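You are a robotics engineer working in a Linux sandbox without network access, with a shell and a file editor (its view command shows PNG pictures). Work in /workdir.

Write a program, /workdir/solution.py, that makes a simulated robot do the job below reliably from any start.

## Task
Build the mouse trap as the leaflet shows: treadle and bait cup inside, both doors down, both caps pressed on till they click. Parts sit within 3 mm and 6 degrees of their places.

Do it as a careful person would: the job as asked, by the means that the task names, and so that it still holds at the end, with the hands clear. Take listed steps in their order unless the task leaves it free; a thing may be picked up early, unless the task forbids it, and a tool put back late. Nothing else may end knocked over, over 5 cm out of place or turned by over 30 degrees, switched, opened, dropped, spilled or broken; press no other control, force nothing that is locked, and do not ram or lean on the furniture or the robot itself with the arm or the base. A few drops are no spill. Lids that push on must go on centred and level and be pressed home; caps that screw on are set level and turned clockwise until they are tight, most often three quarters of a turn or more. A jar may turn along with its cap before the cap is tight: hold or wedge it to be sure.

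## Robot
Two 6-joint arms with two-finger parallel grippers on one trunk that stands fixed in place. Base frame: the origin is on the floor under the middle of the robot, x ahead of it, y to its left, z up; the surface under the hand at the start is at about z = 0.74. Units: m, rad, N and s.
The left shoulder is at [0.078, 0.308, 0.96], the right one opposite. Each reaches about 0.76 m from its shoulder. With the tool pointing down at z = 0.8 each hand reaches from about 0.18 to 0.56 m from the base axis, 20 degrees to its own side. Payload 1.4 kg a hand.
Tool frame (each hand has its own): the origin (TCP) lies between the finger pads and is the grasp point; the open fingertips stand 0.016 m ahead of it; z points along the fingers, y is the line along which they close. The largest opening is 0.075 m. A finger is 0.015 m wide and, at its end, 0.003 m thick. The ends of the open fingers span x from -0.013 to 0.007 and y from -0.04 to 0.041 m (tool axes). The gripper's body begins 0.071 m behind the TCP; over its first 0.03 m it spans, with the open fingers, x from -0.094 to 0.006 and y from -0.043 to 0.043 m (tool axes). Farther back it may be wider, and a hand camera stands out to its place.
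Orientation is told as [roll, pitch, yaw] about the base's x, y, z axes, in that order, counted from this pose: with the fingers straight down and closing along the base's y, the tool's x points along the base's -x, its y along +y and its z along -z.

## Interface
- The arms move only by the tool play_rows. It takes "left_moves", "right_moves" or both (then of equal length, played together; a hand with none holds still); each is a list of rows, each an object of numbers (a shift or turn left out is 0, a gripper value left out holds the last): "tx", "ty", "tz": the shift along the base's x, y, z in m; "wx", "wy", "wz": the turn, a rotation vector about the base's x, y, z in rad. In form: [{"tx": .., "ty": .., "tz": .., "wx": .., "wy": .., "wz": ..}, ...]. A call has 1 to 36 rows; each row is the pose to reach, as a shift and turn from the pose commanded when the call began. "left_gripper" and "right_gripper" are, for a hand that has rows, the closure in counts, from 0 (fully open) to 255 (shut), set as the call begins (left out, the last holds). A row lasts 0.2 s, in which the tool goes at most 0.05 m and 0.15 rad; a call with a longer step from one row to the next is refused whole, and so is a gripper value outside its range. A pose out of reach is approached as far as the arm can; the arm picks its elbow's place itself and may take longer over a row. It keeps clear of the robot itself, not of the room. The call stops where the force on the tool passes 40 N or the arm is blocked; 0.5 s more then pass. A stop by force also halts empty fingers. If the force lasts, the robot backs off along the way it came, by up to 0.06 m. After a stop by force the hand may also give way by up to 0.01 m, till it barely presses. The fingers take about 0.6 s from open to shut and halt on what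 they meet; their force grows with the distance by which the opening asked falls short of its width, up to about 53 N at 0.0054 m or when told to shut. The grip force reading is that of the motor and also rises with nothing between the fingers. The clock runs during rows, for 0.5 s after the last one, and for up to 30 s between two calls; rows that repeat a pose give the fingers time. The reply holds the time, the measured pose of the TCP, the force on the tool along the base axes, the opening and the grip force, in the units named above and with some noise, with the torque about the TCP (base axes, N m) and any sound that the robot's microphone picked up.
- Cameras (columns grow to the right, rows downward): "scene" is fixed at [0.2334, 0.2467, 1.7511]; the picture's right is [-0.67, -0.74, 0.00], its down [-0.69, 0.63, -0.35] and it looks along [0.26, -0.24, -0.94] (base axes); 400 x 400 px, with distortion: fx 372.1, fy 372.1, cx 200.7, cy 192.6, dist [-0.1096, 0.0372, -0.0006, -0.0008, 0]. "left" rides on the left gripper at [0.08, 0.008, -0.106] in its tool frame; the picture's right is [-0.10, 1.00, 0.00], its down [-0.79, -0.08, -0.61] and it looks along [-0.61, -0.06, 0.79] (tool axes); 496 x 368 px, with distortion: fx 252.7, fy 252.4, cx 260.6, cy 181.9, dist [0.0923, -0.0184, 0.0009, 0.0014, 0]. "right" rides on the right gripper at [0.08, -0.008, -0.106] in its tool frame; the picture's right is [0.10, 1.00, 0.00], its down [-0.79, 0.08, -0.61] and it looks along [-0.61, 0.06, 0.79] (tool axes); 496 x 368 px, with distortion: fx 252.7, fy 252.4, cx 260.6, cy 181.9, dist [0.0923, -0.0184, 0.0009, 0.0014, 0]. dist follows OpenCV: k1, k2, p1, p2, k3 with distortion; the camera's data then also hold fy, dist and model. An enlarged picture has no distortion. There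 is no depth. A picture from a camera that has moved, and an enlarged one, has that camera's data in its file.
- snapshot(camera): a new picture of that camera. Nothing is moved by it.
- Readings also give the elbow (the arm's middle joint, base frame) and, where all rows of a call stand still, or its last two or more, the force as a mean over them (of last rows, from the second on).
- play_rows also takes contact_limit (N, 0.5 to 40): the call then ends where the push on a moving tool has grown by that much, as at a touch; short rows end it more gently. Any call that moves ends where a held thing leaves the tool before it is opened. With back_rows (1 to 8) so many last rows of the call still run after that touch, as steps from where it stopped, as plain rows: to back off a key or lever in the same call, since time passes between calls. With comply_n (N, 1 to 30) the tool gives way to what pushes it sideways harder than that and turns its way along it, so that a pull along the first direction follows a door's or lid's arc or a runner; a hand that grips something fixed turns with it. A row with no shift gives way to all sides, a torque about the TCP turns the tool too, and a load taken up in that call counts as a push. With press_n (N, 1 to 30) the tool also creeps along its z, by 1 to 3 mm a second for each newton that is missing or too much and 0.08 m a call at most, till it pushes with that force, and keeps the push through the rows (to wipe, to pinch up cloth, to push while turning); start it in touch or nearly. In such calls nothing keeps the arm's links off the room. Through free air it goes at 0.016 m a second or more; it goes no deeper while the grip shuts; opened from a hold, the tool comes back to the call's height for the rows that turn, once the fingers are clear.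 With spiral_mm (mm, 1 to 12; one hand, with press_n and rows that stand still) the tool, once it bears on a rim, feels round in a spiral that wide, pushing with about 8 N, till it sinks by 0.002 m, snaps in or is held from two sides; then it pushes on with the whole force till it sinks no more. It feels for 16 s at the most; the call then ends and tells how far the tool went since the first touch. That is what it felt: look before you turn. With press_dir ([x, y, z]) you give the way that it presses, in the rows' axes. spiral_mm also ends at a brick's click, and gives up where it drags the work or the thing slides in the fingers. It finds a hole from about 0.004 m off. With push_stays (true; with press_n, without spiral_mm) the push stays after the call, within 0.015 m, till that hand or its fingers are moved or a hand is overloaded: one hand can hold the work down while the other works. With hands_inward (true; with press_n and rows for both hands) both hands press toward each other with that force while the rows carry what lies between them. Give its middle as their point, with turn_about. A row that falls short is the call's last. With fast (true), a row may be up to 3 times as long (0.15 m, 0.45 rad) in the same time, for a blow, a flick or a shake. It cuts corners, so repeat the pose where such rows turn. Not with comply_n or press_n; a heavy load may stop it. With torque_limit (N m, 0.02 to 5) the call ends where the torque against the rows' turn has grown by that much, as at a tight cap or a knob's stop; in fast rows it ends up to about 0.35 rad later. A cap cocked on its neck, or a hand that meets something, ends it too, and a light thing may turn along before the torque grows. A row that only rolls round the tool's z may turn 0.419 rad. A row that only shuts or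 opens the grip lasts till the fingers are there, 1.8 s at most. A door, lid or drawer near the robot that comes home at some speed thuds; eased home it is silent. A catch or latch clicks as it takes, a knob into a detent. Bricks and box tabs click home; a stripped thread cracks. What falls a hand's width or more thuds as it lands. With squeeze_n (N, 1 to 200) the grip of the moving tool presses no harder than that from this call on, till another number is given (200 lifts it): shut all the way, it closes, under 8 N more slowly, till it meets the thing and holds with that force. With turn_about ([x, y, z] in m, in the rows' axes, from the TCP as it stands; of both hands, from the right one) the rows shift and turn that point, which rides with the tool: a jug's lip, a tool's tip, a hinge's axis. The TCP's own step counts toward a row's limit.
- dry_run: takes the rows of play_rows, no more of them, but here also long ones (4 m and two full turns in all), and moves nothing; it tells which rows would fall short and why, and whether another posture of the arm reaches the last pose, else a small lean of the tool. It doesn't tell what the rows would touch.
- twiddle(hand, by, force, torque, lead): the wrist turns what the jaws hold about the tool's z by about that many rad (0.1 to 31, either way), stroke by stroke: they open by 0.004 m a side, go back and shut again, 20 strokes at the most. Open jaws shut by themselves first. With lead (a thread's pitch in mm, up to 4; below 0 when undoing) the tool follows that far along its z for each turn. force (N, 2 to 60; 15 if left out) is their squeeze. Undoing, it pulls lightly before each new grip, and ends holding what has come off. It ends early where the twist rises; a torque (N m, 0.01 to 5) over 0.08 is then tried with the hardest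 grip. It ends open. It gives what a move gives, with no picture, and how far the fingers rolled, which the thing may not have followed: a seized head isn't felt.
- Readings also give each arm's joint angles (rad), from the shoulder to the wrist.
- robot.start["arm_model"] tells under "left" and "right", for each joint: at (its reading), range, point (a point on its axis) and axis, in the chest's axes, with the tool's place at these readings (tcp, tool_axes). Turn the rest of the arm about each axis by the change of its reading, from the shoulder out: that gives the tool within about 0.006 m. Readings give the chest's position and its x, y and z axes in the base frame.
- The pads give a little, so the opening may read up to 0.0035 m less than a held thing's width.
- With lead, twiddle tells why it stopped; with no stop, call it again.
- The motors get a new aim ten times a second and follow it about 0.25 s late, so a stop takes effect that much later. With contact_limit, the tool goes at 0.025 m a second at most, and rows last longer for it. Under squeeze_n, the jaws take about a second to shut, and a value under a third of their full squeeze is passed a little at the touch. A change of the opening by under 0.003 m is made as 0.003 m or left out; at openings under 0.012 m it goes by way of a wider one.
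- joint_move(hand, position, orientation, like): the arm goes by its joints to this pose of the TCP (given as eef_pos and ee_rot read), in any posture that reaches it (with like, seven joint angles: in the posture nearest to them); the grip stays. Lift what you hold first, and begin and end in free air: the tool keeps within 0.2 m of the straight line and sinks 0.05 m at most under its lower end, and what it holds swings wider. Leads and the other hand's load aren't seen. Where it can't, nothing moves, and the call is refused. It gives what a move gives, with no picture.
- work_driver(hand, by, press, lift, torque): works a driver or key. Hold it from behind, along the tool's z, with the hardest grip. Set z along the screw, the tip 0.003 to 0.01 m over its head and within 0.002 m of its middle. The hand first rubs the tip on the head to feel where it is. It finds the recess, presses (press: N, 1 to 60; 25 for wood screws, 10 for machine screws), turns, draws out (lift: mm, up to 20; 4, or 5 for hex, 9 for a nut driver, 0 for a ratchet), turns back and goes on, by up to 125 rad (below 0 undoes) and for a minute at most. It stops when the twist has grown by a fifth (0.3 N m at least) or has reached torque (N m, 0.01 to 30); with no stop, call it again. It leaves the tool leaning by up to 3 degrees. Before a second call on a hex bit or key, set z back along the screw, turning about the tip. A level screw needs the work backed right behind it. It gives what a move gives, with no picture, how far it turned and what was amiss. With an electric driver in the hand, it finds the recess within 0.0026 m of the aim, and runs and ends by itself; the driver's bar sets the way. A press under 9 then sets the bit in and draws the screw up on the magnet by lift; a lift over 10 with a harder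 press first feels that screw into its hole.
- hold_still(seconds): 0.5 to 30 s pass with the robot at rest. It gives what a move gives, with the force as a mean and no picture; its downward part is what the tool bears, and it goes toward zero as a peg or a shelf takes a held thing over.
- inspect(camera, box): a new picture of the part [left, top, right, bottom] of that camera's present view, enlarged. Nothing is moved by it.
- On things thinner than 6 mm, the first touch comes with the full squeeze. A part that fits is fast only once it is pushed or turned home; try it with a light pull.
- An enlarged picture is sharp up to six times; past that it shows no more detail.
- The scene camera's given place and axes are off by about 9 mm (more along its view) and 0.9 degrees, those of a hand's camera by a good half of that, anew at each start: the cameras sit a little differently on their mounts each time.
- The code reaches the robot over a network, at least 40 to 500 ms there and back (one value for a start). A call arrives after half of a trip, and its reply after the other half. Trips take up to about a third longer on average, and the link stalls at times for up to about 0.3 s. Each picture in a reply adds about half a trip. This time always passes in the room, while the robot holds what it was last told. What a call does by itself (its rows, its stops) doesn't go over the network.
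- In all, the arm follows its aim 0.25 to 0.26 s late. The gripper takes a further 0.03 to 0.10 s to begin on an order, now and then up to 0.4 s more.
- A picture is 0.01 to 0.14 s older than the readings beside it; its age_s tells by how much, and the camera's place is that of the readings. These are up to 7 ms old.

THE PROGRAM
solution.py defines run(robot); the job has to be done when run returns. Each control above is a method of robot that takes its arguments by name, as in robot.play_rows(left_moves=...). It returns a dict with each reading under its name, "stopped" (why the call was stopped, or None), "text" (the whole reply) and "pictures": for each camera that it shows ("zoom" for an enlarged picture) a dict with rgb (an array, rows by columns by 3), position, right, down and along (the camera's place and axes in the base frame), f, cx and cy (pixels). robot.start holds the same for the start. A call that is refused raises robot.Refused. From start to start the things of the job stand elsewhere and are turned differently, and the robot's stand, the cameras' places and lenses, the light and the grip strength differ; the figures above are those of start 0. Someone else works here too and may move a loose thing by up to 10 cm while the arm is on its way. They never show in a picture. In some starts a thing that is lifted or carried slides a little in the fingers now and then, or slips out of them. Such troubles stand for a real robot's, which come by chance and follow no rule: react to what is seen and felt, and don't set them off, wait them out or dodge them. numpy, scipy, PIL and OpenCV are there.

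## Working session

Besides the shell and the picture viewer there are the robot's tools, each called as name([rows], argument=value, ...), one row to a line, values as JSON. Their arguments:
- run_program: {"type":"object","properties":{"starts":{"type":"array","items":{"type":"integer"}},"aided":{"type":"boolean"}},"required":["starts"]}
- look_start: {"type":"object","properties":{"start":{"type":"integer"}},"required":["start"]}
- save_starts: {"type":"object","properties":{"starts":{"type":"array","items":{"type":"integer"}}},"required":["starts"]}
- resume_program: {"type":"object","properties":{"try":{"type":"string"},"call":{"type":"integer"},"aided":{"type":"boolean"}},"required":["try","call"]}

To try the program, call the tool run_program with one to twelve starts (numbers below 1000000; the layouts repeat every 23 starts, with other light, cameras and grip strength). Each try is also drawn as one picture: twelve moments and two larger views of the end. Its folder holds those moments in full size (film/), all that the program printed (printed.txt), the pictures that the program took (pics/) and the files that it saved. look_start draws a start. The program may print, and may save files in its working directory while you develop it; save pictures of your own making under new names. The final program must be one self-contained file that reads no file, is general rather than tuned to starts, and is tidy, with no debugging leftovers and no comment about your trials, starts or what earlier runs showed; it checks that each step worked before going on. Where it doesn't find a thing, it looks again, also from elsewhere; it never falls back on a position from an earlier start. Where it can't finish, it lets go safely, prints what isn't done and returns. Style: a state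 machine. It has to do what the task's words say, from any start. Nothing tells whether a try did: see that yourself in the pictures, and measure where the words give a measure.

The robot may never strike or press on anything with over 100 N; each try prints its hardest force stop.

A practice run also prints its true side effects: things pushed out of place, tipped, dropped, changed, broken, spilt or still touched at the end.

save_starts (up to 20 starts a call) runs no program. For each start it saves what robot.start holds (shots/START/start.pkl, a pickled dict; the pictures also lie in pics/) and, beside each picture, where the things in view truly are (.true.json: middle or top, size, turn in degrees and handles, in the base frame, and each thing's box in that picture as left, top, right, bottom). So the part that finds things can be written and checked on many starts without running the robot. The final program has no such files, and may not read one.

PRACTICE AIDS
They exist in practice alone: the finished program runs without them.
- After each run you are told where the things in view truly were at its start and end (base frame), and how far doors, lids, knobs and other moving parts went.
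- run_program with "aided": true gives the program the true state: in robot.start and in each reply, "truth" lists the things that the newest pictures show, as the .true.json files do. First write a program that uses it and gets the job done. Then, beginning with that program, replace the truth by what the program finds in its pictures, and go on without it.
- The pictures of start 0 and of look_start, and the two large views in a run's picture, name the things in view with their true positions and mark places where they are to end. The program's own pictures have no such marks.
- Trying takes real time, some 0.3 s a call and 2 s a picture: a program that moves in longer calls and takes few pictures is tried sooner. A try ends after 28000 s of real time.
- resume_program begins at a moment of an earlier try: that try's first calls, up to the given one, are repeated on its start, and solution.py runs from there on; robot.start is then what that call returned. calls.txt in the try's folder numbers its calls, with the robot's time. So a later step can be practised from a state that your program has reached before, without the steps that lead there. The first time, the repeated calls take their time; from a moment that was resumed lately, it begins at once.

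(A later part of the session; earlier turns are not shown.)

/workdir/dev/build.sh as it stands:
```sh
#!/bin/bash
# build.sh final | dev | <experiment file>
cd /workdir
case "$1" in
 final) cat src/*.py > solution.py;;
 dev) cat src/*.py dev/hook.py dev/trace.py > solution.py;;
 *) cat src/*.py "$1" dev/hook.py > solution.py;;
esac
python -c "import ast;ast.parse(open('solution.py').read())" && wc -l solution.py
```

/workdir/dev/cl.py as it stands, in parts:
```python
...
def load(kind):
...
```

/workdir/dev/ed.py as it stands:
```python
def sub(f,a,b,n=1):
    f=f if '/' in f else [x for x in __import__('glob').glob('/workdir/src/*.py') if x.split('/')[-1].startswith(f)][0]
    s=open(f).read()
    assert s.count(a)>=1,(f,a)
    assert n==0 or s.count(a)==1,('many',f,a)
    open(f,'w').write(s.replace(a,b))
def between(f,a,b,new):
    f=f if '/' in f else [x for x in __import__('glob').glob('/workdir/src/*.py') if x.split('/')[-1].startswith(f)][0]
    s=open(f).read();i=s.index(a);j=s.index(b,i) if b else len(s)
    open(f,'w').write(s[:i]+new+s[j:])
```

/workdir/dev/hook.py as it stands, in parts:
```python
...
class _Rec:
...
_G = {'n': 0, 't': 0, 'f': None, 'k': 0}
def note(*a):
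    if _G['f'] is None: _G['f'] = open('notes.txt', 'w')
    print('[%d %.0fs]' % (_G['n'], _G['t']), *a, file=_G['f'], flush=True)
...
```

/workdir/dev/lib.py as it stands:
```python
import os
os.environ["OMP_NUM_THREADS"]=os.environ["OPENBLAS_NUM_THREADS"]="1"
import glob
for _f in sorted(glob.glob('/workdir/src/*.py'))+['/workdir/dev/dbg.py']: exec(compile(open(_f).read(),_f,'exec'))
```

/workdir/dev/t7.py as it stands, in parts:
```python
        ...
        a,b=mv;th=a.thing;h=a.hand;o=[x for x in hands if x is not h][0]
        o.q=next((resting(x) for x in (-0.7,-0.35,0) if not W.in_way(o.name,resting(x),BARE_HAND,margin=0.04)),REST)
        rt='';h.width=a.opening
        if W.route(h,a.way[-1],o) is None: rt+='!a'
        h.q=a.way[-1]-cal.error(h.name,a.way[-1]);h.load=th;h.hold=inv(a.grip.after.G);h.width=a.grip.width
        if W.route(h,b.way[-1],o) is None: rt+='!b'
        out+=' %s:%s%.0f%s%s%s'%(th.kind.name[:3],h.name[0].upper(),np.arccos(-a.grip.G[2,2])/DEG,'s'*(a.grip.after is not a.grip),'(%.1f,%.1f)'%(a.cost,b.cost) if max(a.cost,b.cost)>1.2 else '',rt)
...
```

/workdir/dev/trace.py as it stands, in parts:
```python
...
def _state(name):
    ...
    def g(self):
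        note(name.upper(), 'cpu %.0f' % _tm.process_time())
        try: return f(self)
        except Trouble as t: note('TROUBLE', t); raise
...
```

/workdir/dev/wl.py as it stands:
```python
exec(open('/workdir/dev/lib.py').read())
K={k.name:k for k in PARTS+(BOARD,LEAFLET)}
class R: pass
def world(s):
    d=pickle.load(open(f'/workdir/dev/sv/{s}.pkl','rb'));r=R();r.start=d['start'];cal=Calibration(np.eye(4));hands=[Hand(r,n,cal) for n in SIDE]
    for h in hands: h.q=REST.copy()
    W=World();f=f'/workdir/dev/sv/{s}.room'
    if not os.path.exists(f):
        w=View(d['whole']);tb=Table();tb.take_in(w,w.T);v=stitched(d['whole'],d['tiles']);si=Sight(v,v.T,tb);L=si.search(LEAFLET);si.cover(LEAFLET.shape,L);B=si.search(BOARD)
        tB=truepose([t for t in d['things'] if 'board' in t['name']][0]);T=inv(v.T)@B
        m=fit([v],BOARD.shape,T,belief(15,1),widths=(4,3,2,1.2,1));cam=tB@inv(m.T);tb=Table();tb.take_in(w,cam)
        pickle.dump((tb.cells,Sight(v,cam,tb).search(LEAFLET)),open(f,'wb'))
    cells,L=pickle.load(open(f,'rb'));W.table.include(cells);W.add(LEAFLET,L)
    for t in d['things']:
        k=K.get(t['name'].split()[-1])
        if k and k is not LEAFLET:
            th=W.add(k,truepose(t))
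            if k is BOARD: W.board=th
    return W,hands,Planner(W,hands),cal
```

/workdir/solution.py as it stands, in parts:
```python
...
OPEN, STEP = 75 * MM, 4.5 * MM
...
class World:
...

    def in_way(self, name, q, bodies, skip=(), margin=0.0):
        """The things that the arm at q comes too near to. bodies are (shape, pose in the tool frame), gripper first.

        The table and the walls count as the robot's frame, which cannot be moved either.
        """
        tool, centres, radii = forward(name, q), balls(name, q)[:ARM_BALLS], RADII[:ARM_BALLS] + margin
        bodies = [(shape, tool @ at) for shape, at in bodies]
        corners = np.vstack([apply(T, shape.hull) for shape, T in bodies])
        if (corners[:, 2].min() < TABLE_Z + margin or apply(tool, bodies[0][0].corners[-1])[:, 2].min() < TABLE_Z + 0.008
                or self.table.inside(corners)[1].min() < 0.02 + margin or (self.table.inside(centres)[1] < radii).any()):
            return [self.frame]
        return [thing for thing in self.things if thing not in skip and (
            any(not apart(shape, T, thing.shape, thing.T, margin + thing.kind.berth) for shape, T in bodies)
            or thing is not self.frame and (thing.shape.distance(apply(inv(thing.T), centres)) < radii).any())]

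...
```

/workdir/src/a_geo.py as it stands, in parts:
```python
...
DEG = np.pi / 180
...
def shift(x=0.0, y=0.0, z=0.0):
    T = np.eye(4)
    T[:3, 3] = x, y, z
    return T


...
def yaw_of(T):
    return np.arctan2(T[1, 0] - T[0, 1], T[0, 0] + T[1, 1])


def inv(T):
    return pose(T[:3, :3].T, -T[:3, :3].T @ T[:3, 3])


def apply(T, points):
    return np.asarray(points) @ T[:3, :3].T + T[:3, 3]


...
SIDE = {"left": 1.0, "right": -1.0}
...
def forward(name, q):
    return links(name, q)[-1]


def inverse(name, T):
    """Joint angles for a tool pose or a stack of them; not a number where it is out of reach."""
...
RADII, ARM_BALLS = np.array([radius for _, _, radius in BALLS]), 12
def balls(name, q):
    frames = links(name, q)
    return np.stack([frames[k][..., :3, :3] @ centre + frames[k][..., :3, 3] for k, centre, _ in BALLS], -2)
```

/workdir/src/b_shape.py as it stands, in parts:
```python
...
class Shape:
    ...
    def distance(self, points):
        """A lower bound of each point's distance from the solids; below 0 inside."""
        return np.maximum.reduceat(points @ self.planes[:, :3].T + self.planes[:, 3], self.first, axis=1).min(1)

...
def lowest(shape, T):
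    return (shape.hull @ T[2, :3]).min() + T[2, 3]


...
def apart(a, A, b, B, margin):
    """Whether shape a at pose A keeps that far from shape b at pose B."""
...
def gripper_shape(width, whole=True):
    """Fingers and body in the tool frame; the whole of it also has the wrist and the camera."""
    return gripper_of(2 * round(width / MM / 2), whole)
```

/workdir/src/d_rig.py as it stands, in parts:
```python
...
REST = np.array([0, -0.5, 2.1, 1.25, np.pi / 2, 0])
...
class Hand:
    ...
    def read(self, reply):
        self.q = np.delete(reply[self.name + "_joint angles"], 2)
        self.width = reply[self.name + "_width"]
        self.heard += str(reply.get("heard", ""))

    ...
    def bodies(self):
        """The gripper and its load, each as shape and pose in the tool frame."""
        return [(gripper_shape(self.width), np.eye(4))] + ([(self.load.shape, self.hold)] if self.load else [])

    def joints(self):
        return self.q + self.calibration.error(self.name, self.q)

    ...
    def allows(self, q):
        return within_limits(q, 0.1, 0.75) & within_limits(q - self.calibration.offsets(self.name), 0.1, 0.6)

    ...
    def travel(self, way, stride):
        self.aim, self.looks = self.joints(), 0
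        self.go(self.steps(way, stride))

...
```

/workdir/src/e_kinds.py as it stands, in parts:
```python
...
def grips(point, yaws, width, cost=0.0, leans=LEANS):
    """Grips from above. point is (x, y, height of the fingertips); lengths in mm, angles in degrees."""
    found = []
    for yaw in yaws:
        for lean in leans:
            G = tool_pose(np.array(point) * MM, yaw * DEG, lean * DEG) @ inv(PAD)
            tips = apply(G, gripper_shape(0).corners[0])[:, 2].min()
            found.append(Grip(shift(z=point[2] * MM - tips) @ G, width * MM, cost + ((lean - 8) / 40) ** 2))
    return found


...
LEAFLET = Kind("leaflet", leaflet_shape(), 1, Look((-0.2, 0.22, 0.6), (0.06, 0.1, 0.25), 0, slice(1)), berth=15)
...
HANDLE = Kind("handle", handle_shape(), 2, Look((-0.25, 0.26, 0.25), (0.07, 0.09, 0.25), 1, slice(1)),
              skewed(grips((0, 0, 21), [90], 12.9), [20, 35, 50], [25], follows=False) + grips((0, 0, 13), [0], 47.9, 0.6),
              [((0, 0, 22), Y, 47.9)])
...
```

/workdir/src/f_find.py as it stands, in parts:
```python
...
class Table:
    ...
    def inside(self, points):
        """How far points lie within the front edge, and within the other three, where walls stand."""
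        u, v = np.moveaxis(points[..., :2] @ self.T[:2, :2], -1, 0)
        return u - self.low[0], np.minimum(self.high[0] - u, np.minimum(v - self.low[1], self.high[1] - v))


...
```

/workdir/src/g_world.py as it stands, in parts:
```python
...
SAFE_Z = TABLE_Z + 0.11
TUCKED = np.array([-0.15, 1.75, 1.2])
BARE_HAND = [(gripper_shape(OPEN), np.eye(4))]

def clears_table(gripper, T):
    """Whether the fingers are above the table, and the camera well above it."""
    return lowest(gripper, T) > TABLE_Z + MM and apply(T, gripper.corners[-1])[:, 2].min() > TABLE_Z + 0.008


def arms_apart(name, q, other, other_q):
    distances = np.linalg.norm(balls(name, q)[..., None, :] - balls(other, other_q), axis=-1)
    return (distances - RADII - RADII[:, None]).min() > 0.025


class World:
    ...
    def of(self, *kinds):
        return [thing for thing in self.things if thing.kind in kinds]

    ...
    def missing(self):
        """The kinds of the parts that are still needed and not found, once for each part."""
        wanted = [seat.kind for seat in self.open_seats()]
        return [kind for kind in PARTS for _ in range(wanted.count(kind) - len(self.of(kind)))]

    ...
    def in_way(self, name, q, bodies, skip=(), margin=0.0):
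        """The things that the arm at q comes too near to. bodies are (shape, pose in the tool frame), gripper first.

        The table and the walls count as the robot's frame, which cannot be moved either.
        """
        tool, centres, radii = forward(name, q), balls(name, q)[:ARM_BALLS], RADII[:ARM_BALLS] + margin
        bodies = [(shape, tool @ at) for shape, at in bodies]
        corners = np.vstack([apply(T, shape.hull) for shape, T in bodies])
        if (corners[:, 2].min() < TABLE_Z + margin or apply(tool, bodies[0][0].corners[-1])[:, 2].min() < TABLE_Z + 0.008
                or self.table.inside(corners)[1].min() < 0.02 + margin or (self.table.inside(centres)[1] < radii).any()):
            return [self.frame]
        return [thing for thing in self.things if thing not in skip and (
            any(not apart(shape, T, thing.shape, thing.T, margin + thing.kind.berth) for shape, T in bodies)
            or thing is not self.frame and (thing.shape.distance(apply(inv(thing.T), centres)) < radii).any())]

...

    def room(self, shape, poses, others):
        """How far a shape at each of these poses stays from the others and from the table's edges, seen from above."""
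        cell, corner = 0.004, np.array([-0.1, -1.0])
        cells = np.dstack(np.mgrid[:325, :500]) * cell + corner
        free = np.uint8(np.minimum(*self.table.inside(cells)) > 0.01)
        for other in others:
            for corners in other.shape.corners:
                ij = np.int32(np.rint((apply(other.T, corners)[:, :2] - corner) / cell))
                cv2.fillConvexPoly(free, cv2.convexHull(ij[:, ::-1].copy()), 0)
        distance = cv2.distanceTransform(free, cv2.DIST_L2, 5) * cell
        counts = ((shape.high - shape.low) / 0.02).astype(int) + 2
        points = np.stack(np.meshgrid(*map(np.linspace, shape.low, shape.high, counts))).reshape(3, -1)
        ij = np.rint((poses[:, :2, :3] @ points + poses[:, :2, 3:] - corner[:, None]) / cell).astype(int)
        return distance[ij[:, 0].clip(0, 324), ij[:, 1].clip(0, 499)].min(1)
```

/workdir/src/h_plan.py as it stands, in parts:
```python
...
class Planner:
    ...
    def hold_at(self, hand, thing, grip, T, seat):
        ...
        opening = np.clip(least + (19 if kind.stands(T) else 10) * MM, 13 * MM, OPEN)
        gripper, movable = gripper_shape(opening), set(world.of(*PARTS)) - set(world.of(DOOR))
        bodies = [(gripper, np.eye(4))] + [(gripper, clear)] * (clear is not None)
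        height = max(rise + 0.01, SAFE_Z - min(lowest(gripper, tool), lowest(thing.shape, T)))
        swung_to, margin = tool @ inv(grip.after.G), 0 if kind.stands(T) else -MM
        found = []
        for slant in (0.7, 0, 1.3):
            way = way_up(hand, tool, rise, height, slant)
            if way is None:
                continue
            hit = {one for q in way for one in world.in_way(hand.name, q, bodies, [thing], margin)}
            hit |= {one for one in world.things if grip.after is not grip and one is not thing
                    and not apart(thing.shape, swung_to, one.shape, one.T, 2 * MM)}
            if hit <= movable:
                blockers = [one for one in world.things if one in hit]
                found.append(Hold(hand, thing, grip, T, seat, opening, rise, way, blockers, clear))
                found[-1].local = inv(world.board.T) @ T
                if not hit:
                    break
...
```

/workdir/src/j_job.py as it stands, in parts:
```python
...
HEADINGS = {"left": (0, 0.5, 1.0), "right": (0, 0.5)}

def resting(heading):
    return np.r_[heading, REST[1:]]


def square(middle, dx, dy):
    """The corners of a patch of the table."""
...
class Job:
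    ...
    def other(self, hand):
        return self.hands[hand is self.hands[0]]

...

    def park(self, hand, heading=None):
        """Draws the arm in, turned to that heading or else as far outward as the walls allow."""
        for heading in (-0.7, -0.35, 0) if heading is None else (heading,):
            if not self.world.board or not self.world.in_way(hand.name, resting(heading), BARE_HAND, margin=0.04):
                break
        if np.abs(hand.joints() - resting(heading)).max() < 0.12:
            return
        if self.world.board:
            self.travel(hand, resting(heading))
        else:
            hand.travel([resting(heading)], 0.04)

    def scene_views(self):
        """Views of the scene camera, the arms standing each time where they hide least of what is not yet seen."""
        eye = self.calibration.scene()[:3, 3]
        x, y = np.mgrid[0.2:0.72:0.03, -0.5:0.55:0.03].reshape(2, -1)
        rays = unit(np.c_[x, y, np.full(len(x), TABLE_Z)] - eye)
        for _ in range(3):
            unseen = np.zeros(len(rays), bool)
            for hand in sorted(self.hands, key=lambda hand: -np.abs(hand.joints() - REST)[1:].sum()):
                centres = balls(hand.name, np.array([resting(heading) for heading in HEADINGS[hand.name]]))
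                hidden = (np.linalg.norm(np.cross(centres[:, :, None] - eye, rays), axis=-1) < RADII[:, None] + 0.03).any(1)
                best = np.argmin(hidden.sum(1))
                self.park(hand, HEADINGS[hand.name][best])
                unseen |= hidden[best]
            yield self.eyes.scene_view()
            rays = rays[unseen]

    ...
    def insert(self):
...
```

```bash
cd /workdir; python - <<'E'
import sys;sys.path.insert(0,'dev')
from ed import *
sub('dev/t7.py',"rt+='!a'","rt+='!a';why(W,h,a.way[-1],o)")
sub('dev/t7.py',"rt+='!b'","rt+='!b';why(W,h,b.way[-1],o)")
sub('dev/t7.py',"S=[int","""def why(W,h,goal,o):
    st=h.joints();print('start',st.round(2),'goal',goal.round(2),'other',o.joints().round(2))
    for sh in (0,0.4):
        way=np.array([st,st,goal,goal]);way[1:3,1:4]+=sh*(TUCKED-way[1:3,1:4])
        print(sh,[([t.kind.name[:3] for t in W.in_way(h.name,q,h.bodies(),[h.load],0.0)],[t.kind.name[:3] for t in W.in_way(h.name,q,h.bodies(),[h.load],0.016)],int(arms_apart(h.name,q,o.name,o.joints())),round(min(lowest(s,forward(h.name,q)@at) for s,at in h.bodies()),3)) for x,y in zip(way,way[1:]) if sh or x is not y and np.abs(x-y).max()>0 for q in np.linspace(x,y,6)])
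S=[int""")
E
(python dev/t7.py 5 > /tmp/a.txt 2>&1 & python -m cProfile -o /tmp/prof dev/t7.py 20 > /tmp/b.txt 2>&1; wait); cat /tmp/a.txt /tmp/b.txt | sed 's/np.float64//g'; python -c "
import pstats;pstats.Stats('/tmp/prof').sort_stats('cumtime').print_stats(22)" | cut -c1-130 | tail -24
```

```text
start [-0.58  0.04  2.07  0.5   1.22 -0.54] goal [1.13 0.71 1.14 0.88 2.05 0.8 ] other [ 0.   -0.5   2.12  1.25  1.57  0.  ]
0 [([], [], 1, (0.85)), ([], [], 1, (0.848)), ([], [], 1, (0.848)), ([], [], 1, (0.848)), ([], [], 1, (0.848)), ([], [], 0, (0.85))]
0.4 [([], [], 1, (0.85)), ([], [], 1, (0.858)), ([], [], 1, (0.866)), ([], [], 1, (0.874)), ([], [], 1, (0.883)), ([], [], 1, (0.891)), ([], [], 1, (0.891)), ([], [], 1, (0.89)), ([], [], 1, (0.892)), ([], [], 1, (0.897)), ([], [], 1, (0.905)), ([], [], 1, (0.917)), ([], [], 1, (0.917)), ([], [], 1, (0.906)), ([], [], 1, (0.894)), ([], [], 1, (0.88)), ([], [], 1, (0.866)), ([], [], 0, (0.85))]
5 73s  han:R12>[0.40 -0.37 -114] boa:R30>[0.38 -0.07 -30]from[0.54 0.05] tre:L12 cup:L24 gui:L12 gui:L36!b tun:L24 doo:R0 doo:R24 han:R12 cap:R12 cap:R12
start [ 0.   -0.5   2.12  1.25  1.57  0.  ] goal [ 0.04  0.78  1.12  1.25  1.57 -0.98] other [-0.7  -0.5   2.12  1.25  1.57  0.  ]
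0 [([], [], 1, (0.98)), ([], [], 1, (0.989)), ([], [], 1, (0.983)), ([], [], 1, (0.961)), ([], ['rob'], 1, (0.923)), ([], ['rob'], 1, (0.871))]
0.4 [([], [], 1, (0.98)), ([], [], 1, (0.983)), ([], [], 1, (0.987)), ([], [], 1, (0.991)), ([], [], 1, (0.994)), ([], [], 1, (0.997)), ([], [], 1, (0.997)), ([], [], 1, (0.999)), ([], [], 1, (0.995)), ([], [], 1, (0.986)), ([], ['rob'], 1, (0.972)), (['rob'], ['rob'], 1, (0.951)), (['rob'], ['rob'], 1, (0.951)), (['rob'], ['rob'], 1, (0.937)), ([], ['rob'], 1, (0.922)), ([], ['rob'], 1, (0.906)), ([], ['rob'], 1, (0.889)), ([], ['rob'], 1, (0.871))]
start [ 0.04  0.78  1.12  1.25  1.57 -0.98] goal [0.63 0.86 0.92 1.36 1.57 0.56] other [-0.7  -0.5   2.12  1.25  1.57  0.  ]
0 [([], ['rob'], 1, (0.85)), ([], [], 1, (0.852)), ([], [], 1, (0.855)), ([], [], 1, (0.857)), ([], ['boa'], 1, (0.859)), ([], [], 1, (0.861))]
0.4 [([], ['rob'], 1, (0.85)), ([], ['rob'], 1, (0.868)), ([], ['rob'], 1, (0.884)), ([], ['rob'], 1, (0.9)), (['rob'], ['rob'], 1, (0.915)), (['rob'], ['rob'], 1, (0.928)), (['rob'], ['rob'], 1, (0.928)), ([], [], 1, (0.928)), ([], [], 1, (0.928)), ([], [], 1, (0.93)), ([], [], 1, (0.932)), ([], [], 1, (0.936)), ([], [], 1, (0.936)), ([], [], 1, (0.923)), ([], [], 1, (0.909)), ([], [], 1, (0.894)), ([], [], 1, (0.878)), ([], [], 1, (0.861))]
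20 77s  boa:L5>[0.40 -0.02 -15]from[0.50 0.09] tre:L12 cup:L12 gui:L12 gui:L36 tun:L15s(1.8,0.5) doo:R24 doo:R24(1.3,1.6) han:R0!a!b cap:L12 cap:R12
    390/1    0.007    0.000   78.507   78.507 {built-in method builtins.exec}
        1    0.002    0.002   78.507   78.507 dev/t7.py:1(<module>)
       11    0.003    0.000   74.920    6.811 /workdir/src/h_plan.py:326(next_move)
       45    0.017    0.000   73.608    1.636 /workdir/src/h_plan.py:124(holds)
     1033    0.062    0.000   72.261    0.070 /workdir/src/h_plan.py:111(hold)
     1854    0.294    0.000   71.052    0.038 /workdir/src/h_plan.py:78(hold_at)
    26452    1.778    0.000   57.532    0.002 /workdir/src/g_world.py:82(in_way)
       10    0.003    0.000   56.022    5.602 /workdir/src/h_plan.py:240(part_move)
       25    0.001    0.000   36.580    1.463 /workdir/src/h_plan.py:213(picks)
       19    0.001    0.000   36.430    1.917 /workdir/src/h_plan.py:219(options)
   218358    0.279    0.000   35.114    0.000 {built-in method builtins.any}
   226367    8.192    0.000   35.060    0.000 /workdir/src/b_shape.py:150(apart)
   439051    0.404    0.000   34.861    0.000 /workdir/src/g_world.py:94(<genexpr>)
        1    0.001    0.001   15.748   15.748 /workdir/src/h_plan.py:318(early_move)
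     3724    3.190    0.001   12.791    0.003 /workdir/src/h_plan.py:9(way_up)
   220377    4.554    0.000   11.529    0.000 /workdir/src/b_shape.py:103(distance)
   628509    8.604    0.000    8.747    0.000 /workdir/src/a_geo.py:61(apply)
  1007059    8.084    0.000    8.084    0.000 {method 'reduce' of 'numpy.ufunc' objects}
   504554    2.927    0.000    7.463    0.000 /workdir/src/a_geo.py:57(inv)
    36831    3.741    0.000    6.726    0.000 /workdir/src/a_geo.py:123(inverse)
   410652    0.350    0.000    6.602    0.000 {method 'all' of 'numpy.ndarray' objects}
```

```bash
cd /workdir; python - <<'E'
import sys;sys.path.insert(0,'dev')
from ed import *
between('g_','''        return [thing for thing in self.things if thing not in skip and (''','    def room(','''        things = [thing for thing in self.things if thing not in skip]
        middles = np.array([thing.T[:3, :3] @ thing.shape.middle + thing.T[:3, 3] for thing in things])[:, None]
        reach = np.array([thing.shape.size / 2 + thing.kind.berth + margin for thing in things])
        by_hand = np.linalg.norm(middles - corners, axis=2).min(1) < reach + 0.05
        by_arm = (np.linalg.norm(middles - centres, axis=2) - radii).min(1) < reach
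        return [thing for thing, hand_near, arm_near in zip(things, by_hand, by_arm) if (
            hand_near and any(not apart(shape, T, thing.shape, thing.T, margin + thing.kind.berth) for shape, T in bodies)
            or arm_near and thing is not self.frame and (thing.shape.distance(apply(inv(thing.T), centres)) < radii).any())]

    def parking(self, name):
        """The posture in which an arm waits: drawn in, and turned as far outward as the walls allow."""
        postures = map(resting, np.linspace(-0.7, 0.5, 7))
        return next((q for q in postures if not self.in_way(name, q, BARE_HAND, margin=0.025)), resting(0))

    def route(self, hand, goal, other):
        """Joint angles to pass on a clear way from the arm's present ones to the goal, or None."""
        start, name, bodies = hand.joints(), hand.name, hand.bodies()
        skip, floor = [hand.load], SAFE_Z + 0.04 if self.missing() else SAFE_Z - 0.025
        ends = forward(name, np.array([start, goal]))
        floor = min([floor] + [lowest(shape, T @ at) - 0.005 for shape, at in bodies for T in ends])
        close = set(self.in_way(name, start, bodies, skip))

        def clear(q, margin):
            T = forward(name, q)
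            gone, left = np.linalg.norm(T[:3, 3] - ends[:, :3, 3], axis=1)
            hit = set(self.in_way(name, q, bodies, skip, min(margin, 0.2 * min(gone, left) - 0.003)))
            return (min(lowest(shape, T @ at) for shape, at in bodies) > floor
                    and arms_apart(name, q, other.name, other.joints()) and not (hit - close if gone < 0.06 else hit))

        raised = [inverse(name, shift(z=z) @ ends) for z in (0.025, 0.06)]
        tucked = [[q + share * (TUCKED - q) * [0, 1, 1, 1, 0, 0] for q in (start, goal)] for share in (0.1, 0.2, 0.4, 0.7, 1)]
        ways = [[*via, goal] for via in [[]] + [via for via in raised if hand.allows(via).all()] + tucked]
        for margin in 0.016, 0.002:
            for way in ways:
                if all(clear(q, margin) for a, b in zip([start] + way, way)
                       for q in np.linspace(a, b, int((np.abs(b - a) * [2, 2, 2, 1, 1, 0.6]).max() / 0.1) + 2)[1:]):
                    return way
        return None

''')
sub('g_',"TUCKED = np.array([-0.15, 1.75, 1.2])","TUCKED = np.array([0, -0.15, 1.75, 1.2, 0, 0])")
sub('g_','''def clears_table''','''def resting(heading):
    return np.r_[heading, REST[1:]]


def clears_table''')
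sub('j_','''def resting(heading):
    return np.r_[heading, REST[1:]]


''','')
between('j_','    def park(self','    def scene_views','''    def park(self, hand, posture=None):
        if posture is None:
            posture = self.world.parking(hand.name)
        if np.abs(hand.joints() - posture).max() < 0.12:
            return
        if self.world.board:
            self.travel(hand, posture)
        else:
            hand.travel([posture], 0.04)

''')
sub('j_',"self.park(hand, HEADINGS[hand.name][best])","self.park(hand, resting(HEADINGS[hand.name][best]))")
sub('h_','''            if way is None:
                continue
            hit = {''','''            if way is None or not arms_apart(hand.name, np.array(way), other, world.parking(other)):
                continue
            hit = {''')
sub('h_',"        found = []\n        for slant","        found, other = [], next(name for name in SIDE if name != hand.name)\n        for slant")
sub('dev/t7.py',"o.q=next((resting(x) for x in (-0.7,-0.35,0) if not W.in_way(o.name,resting(x),BARE_HAND,margin=0.04)),REST)","o.q=W.parking(o.name)")
sub('dev/t7.py',";why(W,h,a.way[-1],o)","")
sub('dev/t7.py',";why(W,h,b.way[-1],o)","")
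E
cat > /tmp/t.py <<'E'
exec(open('/workdir/dev/wl.py').read())
for s in range(23):
    W,hands,P,cal=world(s);print(s,[round(W.parking(n)[0],1) for n in SIDE],round(yaw_of(W.table.T)/DEG),W.table.low.round(2),W.table.high.round(2),end=' | ')
t=time.time();W.parking('left');print(time.time()-t)
E
python /tmp/t.py | sed 's/np.float64//g'
```

```text
0 [(-0.7), (-0.3)] 0 [ 0.29 -0.49] [0.89 0.69] | 1 [(-0.7), (-0.5)] 0 [ 0.29 -0.54] [0.89 0.64] | 2 [(-0.7), (-0.3)] 0 [ 0.29 -0.49] [0.89 0.69] | 3 [(-0.7), (-0.3)] 0 [ 0.25 -0.49] [0.85 0.69] | 4 [(-0.5), (-0.7)] 1 [ 0.29 -0.65] [0.88 0.53] | 5 [(-0.7), (-0.3)] 0 [ 0.25 -0.49] [0.84 0.62] | 6 [(-0.7), (-0.1)] 0 [ 0.29 -0.44] [0.89 0.68] | 7 [(-0.7), (-0.7)] -45 [ 0.24 -0.39] [0.84 0.79] | 8 [(-0.7), (-0.1)] 0 [ 0.29 -0.44] [0.89 0.7 ] | 9 [(-0.7), (0.1)] 0 [ 0.29 -0.44] [0.89 0.74] | 10 [(-0.7), (-0.7)] -45 [ 0.19 -0.39] [0.79 0.74] | 11 [(-0.7), (-0.1)] 0 [ 0.29 -0.44] [0.89 0.74] | 12 [(-0.7), (-0.3)] 0 [ 0.29 -0.49] [0.89 0.69] | 13 [(-0.7), (-0.3)] 0 [ 0.25 -0.49] [0.85 0.69] | 14 [(-0.7), (-0.1)] 0 [ 0.29 -0.44] [0.89 0.71] | 15 [(-0.7), (-0.1)] 0 [ 0.19 -0.44] [0.8  0.68] | 16 [(-0.7), (-0.1)] 0 [ 0.29 -0.44] [0.89 0.74] | 17 [(-0.7), (-0.5)] 0 [ 0.29 -0.54] [0.89 0.64] | 18 [(-0.7), (-0.7)] -45 [ 0.24 -0.39] [0.84 0.79] | 19 [(-0.7), (-0.1)] 0 [ 0.29 -0.44] [0.89 0.74] | 20 [(-0.7), (-0.1)] 0 [ 0.29 -0.44] [0.89 0.75] | 21 [(-0.7), (-0.5)] 0 [ 0.29 -0.54] [0.89 0.64] | 22 [(-0.7), (-0.1)] 0 [ 0.29 -0.44] [0.89 0.74] | 0.00151824951171875
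```

```bash
cd /workdir; (python dev/t7.py 0 1 2 3 4 5 6 7 8 9 10 11 > /tmp/a.txt 2>&1 & python dev/t7.py 12 13 14 15 16 17 18 19 20 21 22 > /tmp/b.txt 2>&1; wait); cat /tmp/a.txt /tmp/b.txt | grep -E "!|STUCK|Error|^(5|14|16|20) "; cut -d' ' -f1,2 /tmp/a.txt /tmp/b.txt | tr '\n' ' '; for r in 019_start48 019_start49 019_start50; do grep -E -B6 "left the tool" runs/$r/notes.txt | grep -E "LIFT|CARRY|SET_DOWN|LINE_UP|STOP|INSERT" | cut -c1-60 | tr '\n' ' '; echo; done; grep -h -E "HUNTED|MOVE" runs/019_start4[89]/notes.txt | cut -c1-200
```

```text
5 64s  han:R12>[0.40 -0.37 -114] boa:R30>[0.38 -0.07 -30]from[0.54 0.05] tre:L12 cup:L24 gui:L12 gui:L36 tun:L24 doo:R0 doo:R24 han:R12 cap:R12 cap:R12
14 34s  han:R12>[0.45 -0.35 41] cap:L12>[0.45 0.55 65] boa:L30>[0.42 -0.07 0]from[0.53 0.14] tre:L24 cup:L24 gui:L12 gui:L54(1.6,2.5) tun:L36(1.3,0.7) doo:R24 doo:R24(1.3,1.2) han:R12 cap:R12 cap:L24
16 44s  cap:R12>[0.42 -0.30 -35] boa:L30>[0.40 -0.07 -15]from[0.52 0.14] tre:L24 cup:L12 gui:L12 gui:L36(0.7,1.3) tun:L24 doo:R24 doo:R24(1.3,1.3) han:L46s(3.4,1.1) cap:R12 cap:R12
18 22s  cap:R12>[0.40 -0.60 -64] boa:R30>[0.42 -0.17 -30]from[0.58 -0.16] tre:R0 cup:R12 gui:L36 gui:L46(1.2,1.3) STUCK at tunnel
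20 40s  boa:L5>[0.40 -0.02 -15]from[0.50 0.09] tre:L12 cup:L12 gui:L12 gui:L36 tun:L15s(1.8,0.5) doo:R24 doo:R24(1.3,1.6) han:R0!b cap:L12 cap:R12
0 46s 1 52s 2 36s 3 67s 4 36s 5 64s 6 38s 7 38s 8 62s 9 28s 10 44s 11 38s 12 55s 13 55s 14 34s 15 61s 16 44s 17 52s 18 22s 19 26s 20 40s 21 38s 22 30s [274 419s] LIFT cpu 32 [276 422s] CARRY cpu 32 [277 426s] STOP stopped in row 12 (left hand): the held thin [388 585s] LIFT cpu 68 [390 588s] CARRY cpu 68 [394 596s] STOP stopped in row 11 (right hand): the held thi 
[145 212s] LIFT cpu 17 [147 215s] CARRY cpu 17 [148 218s] STOP stopped in row 12 (right hand): the held thi 
[442 533s] LIFT cpu 46 [444 537s] CARRY cpu 46 [445 539s] STOP stopped in row 8 (right hand): the held thin [514 632s] LIFT cpu 106 [516 636s] CARRY cpu 106 [518 641s] SET_DOWN cpu 106 [519 642s] STOP stopped in row 4 (right hand): the held thin [908 1134s] LIFT cpu 349 [910 1138s] CARRY cpu 349 [911 1141s] STOP stopped in row 12 (left hand): the held thi [1028 1270s] CARRY cpu 469 [1029 1277s] STOP stopped in row 13 (left hand): the held th 
[59 82s] MOVE handle right lean 12 w13 cost 0.0 0.0 [ 0.4145 -0.1517] -> [ 0.45 -0.4 ]
[94 143s] MOVE board right lean 30 w6 cost 0.3 0.3 [0.5052 0.0357] -> [ 0.425 -0.175]
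[128 199s] MOVE treadle right lean 0 w4 cost 0.2 0.7 [0.381  0.0049] -> seat
[175 268s] MOVE cup right lean 12 w24 cost 0.1 0.0 [0.357  0.0824] -> seat
[216 332s] MOVE guide left lean 36 w16 cost 0.7 0.8 [0.4086 0.2064] -> seat
[258 393s] MOVE guide left lean 12 w16 cost 0.0 0.0 [0.3838 0.376 ] -> [0.375 0.05 ]
[335 473s]  HUNTED 1 guide [(435, 0.78), (435, 0.78), (435, 0.78), (434, 0.78)] at [0.412 0.189 0.743] up [0. 0. 1.] low 2.5 truth[11.6 -1.3  2.8] yaw-0
[335 473s] MOVE guide left lean 12 w16 cost 0.0 0.0 [0.4117 0.1889] -> [0.375 0.05 ]
[369 550s] MOVE guide right lean 12 w16 cost 0.1 0.0 [0.3755 0.0517] -> seat
[466 659s]  HUNTED 2 guide [(211, 0.67), (211, 0.67), (210, 0.67), (210, 0.67)] at [ 0.425 -0.254  0.754] up [-0. -0.  1.] low 13.4 truth[ 9.5 -2.4 -0.4] yaw-0
[466 659s] MOVE tunnel left lean 48 w56 cost 3.1 1.7 [0.5979 0.3946] -> seat
[510 774s] MOVE tunnel right lean 12 w56 cost 0.5 0.5 [0.4585 0.0201] -> seat
[569 867s] MOVE door right lean 24 w12 cost 1.1 1.1 [ 0.5693 -0.2605] -> seat
[630 952s] MOVE door right lean 24 w12 cost 1.2 1.1 [ 0.5696 -0.2059] -> seat
[691 1035s] MOVE handle right lean 12 w13 cost 0.0 0.0 [ 0.4483 -0.4002] -> seat
[733 1095s] MOVE cap right lean 12 w15 cost 0.0 0.0 [ 0.326  -0.0583] -> seat
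[779 1164s] MOVE cap right lean 12 w15 cost 0.0 0.0 [ 0.5083 -0.3018] -> seat
[59 78s] MOVE cap right lean 12 w15 cost 0.0 0.0 [ 0.3367 -0.0267] -> [ 0.375 -0.3  ]
[96 135s] MOVE board left lean 5 w6 cost 0.7 0.1 [0.5622 0.1609] -> [0.35 0.05]
[128 183s] MOVE treadle right lean 0 w4 cost 2.6 0.1 [ 0.5131 -0.062 ] -> seat
[201 258s]  HUNTED 1 treadle [(239, 0.78), (238, 0.77), (237, 0.77), (237, 0.77)] at [ 0.419 -0.033  0.751] up [-0.29  0.31  0.91] low 1.2 truth[ 4.2 15.2  1.1] yaw1
[201 258s] MOVE treadle right lean 24 w4 cost 0.2 0.2 [ 0.4195 -0.0331] -> seat
[241 327s] MOVE cup left lean 12 w24 cost 0.0 0.0 [0.365  0.3265] -> seat
[285 387s] MOVE guide left lean 0 w16 cost 0.0 0.3 [0.3223 0.2665] -> seat
[328 441s] MOVE guide left lean 0 w16 cost 0.0 0.1 [0.3315 0.4184] -> seat
[380 498s] MOVE tunnel left lean 12 w56 cost 0.4 0.4 [0.5056 0.362 ] -> seat
[438 579s] MOVE door right lean 12 w39 cost 0.7 0.2 [ 0.5213 -0.236 ] -> seat
[498 662s] MOVE door right lean 36 w39 cost 1.1 0.7 [ 0.5196 -0.1831] -> seat
[559 740s] MOVE handle right lean 12 w13 cost 0.0 0.2 [ 0.3309 -0.1387] -> seat
[601 793s] MOVE cap right lean 12 w15 cost 0.0 0.5 [ 0.3729 -0.3005] -> seat
[645 855s] MOVE cap right lean 12 w15 cost 0.0 0.0 [ 0.4504 -0.1003] -> seat
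```

```bash
cd /workdir; cat > /tmp/t.py <<'E'
exec(open('/workdir/dev/wl.py').read())
W,hands,P,cal=world(20);h=hands[1]
print([(t.kind.name,t.T[:2,3].round(2),round(yaw_of(t.T)/DEG)) for t in W.of(HANDLE,LEAFLET)],W.table.T[:2,:2])
st=np.array([ 0.04,0.78,1.12,1.25,1.57,-0.98])
for sh in (0,0.2,0.4):
    q=st+sh*(TUCKED-st)*[0,1,1,1,0,0];T=forward('right',q);print(T[:3,3],W.table.inside(apply(T,gripper_shape(0.03).hull))[1].min(),(W.table.inside(balls('right',q))[1]-RADII).round(3))
E
python /tmp/t.py
```

```text
[('leaflet', array([0.8 , 0.13]), -91), ('handle', array([ 0.49, -0.32]), -31)] [[ 1. -0.]
 [ 0.  1.]]
[ 0.4915 -0.3192  0.8851] 0.020314483893798807 [0.095 0.097 0.099 0.1   0.102 0.103 0.106 0.108 0.11  0.112 0.112 0.117 0.118 0.121 0.083 0.081 0.018]
[ 0.4713 -0.32    0.9301] 0.01918431869264048 [0.095 0.096 0.098 0.099 0.101 0.102 0.104 0.106 0.109 0.111 0.111 0.116 0.117 0.12  0.082 0.08  0.017]
[ 0.4453 -0.321   0.9687] 0.017825367954648175 [0.095 0.096 0.097 0.098 0.099 0.1   0.102 0.105 0.107 0.109 0.109 0.114 0.116 0.119 0.081 0.079 0.016]
```

```bash
cd /workdir; python - <<'E'
import sys;sys.path.insert(0,'dev')
from ed import *
sub('g_',"skip=(), margin=0.0):","skip=(), margin=0.0, wall=0.02):")
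sub('g_',"min() < 0.02 + margin or","min() < wall + margin or")
sub('g_',"min(margin, 0.2 * min(gone, left) - 0.003)))","min(margin, 0.2 * min(gone, left) - 0.003), 0.012))")
E
cat > dev/inject.py <<'E'

# ---- practice only: let things go while they are carried, to exercise the recovery
_INJ = {}
def _injecting(s, name):
    inner = _Rec.__getattr__(s, name)
    if name != 'play_rows': return inner
    def call(**k):
        job = _G.get('job'); side = 'left' if 'left_moves' in k else 'right'
        hand = job and job.hands[side == 'right']; rows = k[side + '_moves']
        if 'rng' not in _INJ:
            _INJ['rng'] = rng = np.random.default_rng(int(abs(s.start['left_eef_pos'][0] * 1e4 + s.start['right_eef_pos'][1] * 1e7)) + _SALT)
            _INJ['todo'] = list(rng.choice(_KINDS, _COUNT, replace=False)); note('INJECT plan', _INJ['todo'])
        if not (hand and hand.load and hand.load.kind.name in _INJ['todo'] and _G.get('state') in _STATES and len(rows) > 3) or _INJ['rng'].random() > _CHANCE:
            return inner(**k)
        _INJ['todo'].remove(hand.load.kind.name)
        n = int(_INJ['rng'].integers(1, len(rows) - 1))
        inner(**{side + '_moves': rows[:n]})
        rel = []
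        for r in rows[n:n + 3]:
            a, b = (np.array([x[c] for c in ('tx', 'ty', 'tz', 'wx', 'wy', 'wz')]) for x in (rows[n - 1], r))
            rel.append(dict(zip(('tx', 'ty', 'tz', 'wx', 'wy', 'wz'), np.r_[b[:3] - a[:3], (Rotation.from_rotvec(b[3:]) * Rotation.from_rotvec(a[3:]).inv()).as_rotvec()].tolist())))
        inner(**{side + '_moves': rel, side + '_gripper': max(0, int(255 * (1 - (hand.width + 0.016) / OPEN)))})
        r = dict(inner(**{side + '_moves': [{'tx': 0}] * 7, side + '_gripper': 255})); r['stopped'] = 'injected'
        note('INJECTED', hand.load.kind.name, _G['state'], np.round(r[side + '_eef_pos'], 3), 'w', r[side + '_width'])
        return r
    return call
class _Inj(_Rec):
    __getattr__ = _injecting
_run2 = run
def run(robot): _run2(_Inj(robot))
E
python - <<'E'
import sys;sys.path.insert(0,'/workdir/dev')
from ed import *
sub('/workdir/dev/trace.py',"note(name.upper(), 'cpu %.0f' % _tm.process_time())","note(name.upper(), 'cpu %.0f' % _tm.process_time()); _G['state'] = name")
sub('/workdir/dev/build.sh'," *) cat",""" drop) (cat src/*.py dev/hook.py dev/trace.py dev/inject.py; echo "_KINDS='$2'.split(','); _COUNT=$3; _SALT=${4:-0}; _STATES='${5:-carry,set_down}'.split(','); _CHANCE=0.6") > solution.py;;
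 *) cat""")
E
cat > dev/ev.sh <<'E'
#!/bin/bash
# ev.sh RUN : events after the first drop or trouble
for f in /workdir/runs/*$1*/notes.txt; do echo "== $f"; grep -E "MOVE|TROUBLE|HUNTED|INJECT|REFUSED|EXTRA|REROUTE|UNJAM|WITHDRAW|GIVE_UP|Error|FAIL" $f | grep -v -E "'heard': '(snap|thud)'}" | sed -E 's/ sd\([^)]*\)//; s/ cpu [0-9]+//; s/ d\([^)]*\)//; s/ [0-9]+s\]/]/; s/np\.str_//g; s/ lean / /; s/ cost//; s/  +/ /g; s/\), \([0-9]+, [0-9.]+\), \([0-9]+, [0-9.]+\)\]/)]/' | awk -v all=${2:-0} '{ if ($2!="MOVE" || hot>0 || all) print; if ($2!="MOVE") hot=2; else hot-- }' | cut -c1-150; done
E
chmod +x dev/ev.sh; dev/build.sh drop treadle,cup,guide,tunnel,door,handle,cap 2
```

```text
2814 solution.py
```

run_program(starts=[54,55,56,57,58,59], aided=true)

```text
start 54: the program ran to its end; ended at 1253 s after 849 calls; force stops 0; side effects: mt cap1 on the floor; picture: runs/021_start54/film.png
truly, at the start (base frame, m): trap board middle [0.527, 0.133, 0.784], turned 61.0 degrees; trap treadle middle [0.724, 0.422, 0.754], turned 36.0 degrees; bait cup middle [0.456, -0.153, 0.752], turned -99.0 degrees; mesh tunnel middle [0.587, 0.348, 0.77], turned 20.0 degrees; carrying handle middle [0.376, -0.153, 0.759], turned 156.0 degrees; door guide middle [0.508, 0.499, 0.779], turned -89.0 degrees; drop door middle [0.56, -0.151, 0.797], turned -90.0 degrees; door guide middle [0.489, 0.435, 0.779], turned -99.0 degrees; drop door middle [0.56, -0.207, 0.797], turned -90.0 degrees; push cap middle [0.374, -0.042, 0.748], turned 64.0 degrees; push cap middle [0.35, 0.151, 0.748], turned -128.0 degrees
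truly, at the end (base frame, m): trap board middle [0.445, 0.002, 0.784], turned 122.0 degrees; trap treadle middle [0.457, -0.018, 0.768], turned 122.0 degrees; bait cup middle [0.425, 0.034, 0.766], turned -137.0 degrees; mesh tunnel middle [0.445, 0.003, 0.784], turned -58.0 degrees; carrying handle middle [0.444, 0.002, 0.833], turned 123.0 degrees; door guide middle [0.403, 0.069, 0.793], turned -59.0 degrees; drop door middle [0.404, 0.07, 0.805], turned -59.0 degrees; door guide middle [0.486, -0.065, 0.793], turned -58.0 degrees; drop door middle [0.486, -0.065, 0.805], turned -58.0 degrees; push cap middle [0.408, -0.02, 0.827], turned -98.0 degrees; mouse trap leaflet middle [0.759, 0.067, 0.873], turned -90.0 degrees
carry: the cup has slipped out of the fingers
carry: the cap has slipped out of the fingers
There is no way to fetch the cap.
Not built in: cap
calls 849 cpu 240

start 55: the program ran to its end; ended at 1098 s after 875 calls; force stops 0; side effects: none; picture: runs/021_start55/film.png
truly, at the start (base frame, m): trap board middle [0.548, 0.205, 0.784], turned 10.0 degrees; trap treadle middle [0.614, 0.398, 0.754], turned 153.0 degrees; bait cup middle [0.337, 0.112, 0.752], turned -25.0 degrees; mesh tunnel middle [0.601, 0.511, 0.77], turned 179.0 degrees; carrying handle middle [0.456, -0.014, 0.759], turned -151.0 degrees; door guide middle [0.459, 0.488, 0.779], turned -56.0 degrees; drop door middle [0.56, -0.151, 0.797], turned -90.0 degrees; door guide middle [0.437, 0.363, 0.779], turned -78.0 degrees; drop door middle [0.56, -0.207, 0.797], turned -90.0 degrees; push cap middle [0.403, 0.211, 0.748], turned -107.0 degrees
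truly, at the end (base frame, m): trap board middle [0.422, -0.049, 0.784], turned 85.0 degrees; trap treadle middle [0.42, -0.072, 0.768], turned 84.0 degrees; bait cup middle [0.426, -0.011, 0.766], turned -32.0 degrees; mesh tunnel middle [0.422, -0.05, 0.784], turned 85.0 degrees; carrying handle middle [0.422, -0.05, 0.833], turned 85.0 degrees; door guide middle [0.415, -0.128, 0.793], turned -95.0 degrees; drop door middle [0.431, 0.03, 0.805], turned -95.0 degrees; door guide middle [0.43, 0.03, 0.793], turned -95.0 degrees; drop door middle [0.416, -0.128, 0.805], turned -95.0 degrees; push cap middle [0.379, -0.045, 0.827], turned -112.0 degrees; push cap middle [0.465, -0.053, 0.827], turned -28.0 degrees
carry: the tunnel has slipped out of the fingers
carry: the door has slipped out of the fingers
The trap is built.
calls 875 cpu 262

start 56: the program ran to its end; ended at 853 s after 699 calls; force stops 0; side effects: mt cap2 on the floor; picture: runs/021_start56/film.png
truly, at the start (base frame, m): trap board middle [0.422, -0.183, 0.784], turned 20.0 degrees; trap treadle middle [0.295, -0.087, 0.754], turned 25.0 degrees; bait cup middle [0.491, -0.011, 0.752], turned -111.0 degrees; mesh tunnel middle [0.603, -0.071, 0.77], turned -6.0 degrees; carrying handle middle [0.426, -0.362, 0.759], turned 139.0 degrees; door guide middle [0.653, 0.074, 0.779], turned -149.0 degrees; drop door middle [0.254, -0.397, 0.797], turned -135.0 degrees; door guide middle [0.536, 0.071, 0.779], turned -117.0 degrees; drop door middle [0.214, -0.436, 0.797], turned -135.0 degrees; push cap middle [0.175, -0.27, 0.748], turned -105.0 degrees; push cap middle [0.254, -0.14, 0.748], turned -11.0 degrees; mouse trap leaflet middle [0.631, -0.344, 0.873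], turned -135.0 degrees
truly, at the end (base frame, m): trap board middle [0.423, -0.182, 0.784], turned 20.0 degrees; trap treadle middle [0.401, -0.19, 0.768], turned 20.0 degrees; bait cup middle [0.459, -0.17, 0.766], turned -121.0 degrees; mesh tunnel middle [0.424, -0.182, 0.784], turned 20.0 degrees; carrying handle middle [0.423, -0.183, 0.833], turned 20.0 degrees; door guide middle [0.497, -0.156, 0.793], turned -160.0 degrees; drop door middle [0.349, -0.21, 0.805], turned -161.0 degrees; door guide middle [0.349, -0.209, 0.793], turned -161.0 degrees; drop door middle [0.497, -0.157, 0.805], turned 20.0 degrees; push cap middle [0.175, -0.27, 0.748], turned -105.0 degrees; mouse trap leaflet middle [0.631, -0.344, 0.873], turned -135.0 degrees
carry: the treadle has slipped out of the fingers
carry: the cap has slipped out of the fingers
There is no way to fetch the cap.
Not built in: cap, cap
calls 699 cpu 171

start 57: the program ran to its end; ended at 1952 s after 1057 calls; force stops 0; side effects: none; picture: runs/021_start57/film.png
truly, at the start (base frame, m): trap board middle [0.52, 0.208, 0.784], turned 62.0 degrees; trap treadle middle [0.341, 0.2, 0.754], turned 102.0 degrees; bait cup middle [0.34, -0.031, 0.752], turned -172.0 degrees; mesh tunnel middle [0.651, 0.483, 0.77], turned -169.0 degrees; carrying handle middle [0.49, -0.016, 0.759], turned 146.0 degrees; door guide middle [0.428, 0.447, 0.779], turned -68.0 degrees; drop door middle [0.56, -0.151, 0.797], turned -90.0 degrees; door guide middle [0.427, 0.363, 0.779], turned -90.0 degrees; drop door middle [0.56, -0.207, 0.797], turned -90.0 degrees; push cap middle [0.465, -0.1, 0.748], turned 65.0 degrees; push cap middle [0.348, 0.102, 0.748], turned -53.0 degrees
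truly, at the end (base frame, m): trap board middle [0.432, -0.063, 0.784], turned 92.0 degrees; trap treadle middle [0.433, -0.086, 0.768], turned 92.0 degrees; bait cup middle [0.431, -0.025, 0.766], turned 164.0 degrees; mesh tunnel middle [0.432, -0.063, 0.784], turned 92.0 degrees; carrying handle middle [0.432, -0.063, 0.833], turned 91.0 degrees; door guide middle [0.434, -0.142, 0.793], turned -88.0 degrees; drop door middle [0.431, 0.016, 0.805], turned -88.0 degrees; door guide middle [0.43, 0.015, 0.793], turned -88.0 degrees; drop door middle [0.435, -0.142, 0.805], turned -88.0 degrees; push cap middle [0.389, -0.064, 0.827], turned 49.0 degrees; push cap middle [0.475, -0.062, 0.827], turned -82.0 degrees
carry: the handle has slipped out of the fingers
carry: the cap has slipped out of the fingers
carry: the board has slipped out of the fingers
carry: the cup has slipped out of the fingers
lift: the guide has slipped out of the fingers
The trap is built.
calls 1057 cpu 309

start 58: the program ran to its end; ended at 1667 s after 1304 calls; force stops 0; side effects: none; picture: runs/021_start58/film.png
truly, at the start (base frame, m): trap board middle [0.524, 0.052, 0.784], turned -55.0 degrees; trap treadle middle [0.388, 0.216, 0.754], turned -175.0 degrees; bait cup middle [0.546, 0.243, 0.752], turned 165.0 degrees; mesh tunnel middle [0.61, 0.345, 0.77], turned -84.0 degrees; carrying handle middle [0.729, -0.218, 0.759], turned 54.0 degrees; door guide middle [0.466, 0.423, 0.779], turned -123.0 degrees; drop door middle [0.56, -0.201, 0.797], turned -90.0 degrees; door guide middle [0.385, 0.296, 0.779], turned -108.0 degrees; drop door middle [0.56, -0.257, 0.797], turned -90.0 degrees; push cap middle [0.428, -0.228, 0.748], turned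 137.0 degrees; push cap middle [0.514, -0.117, 0.748], turned -66.0 degrees
truly, at the end (base frame, m): trap board middle [0.421, -0.074, 0.784], turned -100.0 degrees; trap treadle middle [0.426, -0.052, 0.768], turned -100.0 degrees; bait cup middle [0.415, -0.111, 0.766], turned 94.0 degrees; mesh tunnel middle [0.421, -0.073, 0.784], turned -100.0 degrees; carrying handle middle [0.421, -0.074, 0.833], turned 80.0 degrees; door guide middle [0.435, 0.004, 0.793], turned -100.0 degrees; drop door middle [0.435, 0.004, 0.805], turned -100.0 degrees; door guide middle [0.407, -0.151, 0.793], turned -100.0 degrees; drop door middle [0.407, -0.152, 0.805], turned -100.0 degrees; push cap middle [0.464, -0.081, 0.827], turned 141.0 degrees; push cap middle [0.379, -0.066, 0.827], turned -76.0 degrees
carry: the guide has slipped out of the fingers
carry: the tunnel has slipped out of the fingers
The trap is built.
calls 1304 cpu 538

start 59: the program ran to its end; ended at 2408 s after 1822 calls; force stops 0; side effects: none; picture: runs/021_start59/film.png
truly, at the start (base frame, m): trap board middle [0.523, 0.127, 0.784], turned 117.0 degrees; trap treadle middle [0.424, -0.118, 0.754], turned -6.0 degrees; bait cup middle [0.369, 0.182, 0.752], turned 9.0 degrees; mesh tunnel middle [0.624, 0.384, 0.77], turned 74.0 degrees; carrying handle middle [0.364, -0.239, 0.759], turned 44.0 degrees; door guide middle [0.484, 0.38, 0.779], turned -84.0 degrees; drop door middle [0.51, -0.201, 0.797], turned -90.0 degrees; door guide middle [0.353, 0.326, 0.779], turned -101.0 degrees; drop door middle [0.51, -0.257, 0.797], turned -90.0 degrees; push cap middle [0.423, -0.055, 0.748], turned -7.0 degrees; push cap middle [0.593, -0.111, 0.748],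 turned 66.0 degrees
truly, at the end (base frame, m): trap board middle [0.351, -0.199, 0.784], turned 94.0 degrees; trap treadle middle [0.353, -0.222, 0.768], turned 94.0 degrees; bait cup middle [0.349, -0.161, 0.766], turned -18.0 degrees; mesh tunnel middle [0.351, -0.198, 0.784], turned -86.0 degrees; carrying handle middle [0.367, -0.317, 0.759], turned 94.0 degrees; door guide middle [0.357, -0.278, 0.793], turned -86.0 degrees; drop door middle [0.357, -0.278, 0.805], turned 94.0 degrees; door guide middle [0.346, -0.12, 0.793], turned -86.0 degrees; drop door middle [0.347, -0.12, 0.805], turned -86.0 degrees; push cap middle [0.423, -0.055, 0.748], turned -7.0 degrees; push cap middle [0.593, -0.111, 0.748], turned 66.0 degrees
lift: the board has slipped out of the fingers
carry: the guide has slipped out of the fingers
carry: the guide has slipped out of the fingers
carry: the guide has slipped out of the fingers
There is no way to fetch the handle.
Not built in: handle, cap, cap
calls 1822 cpu 532
```

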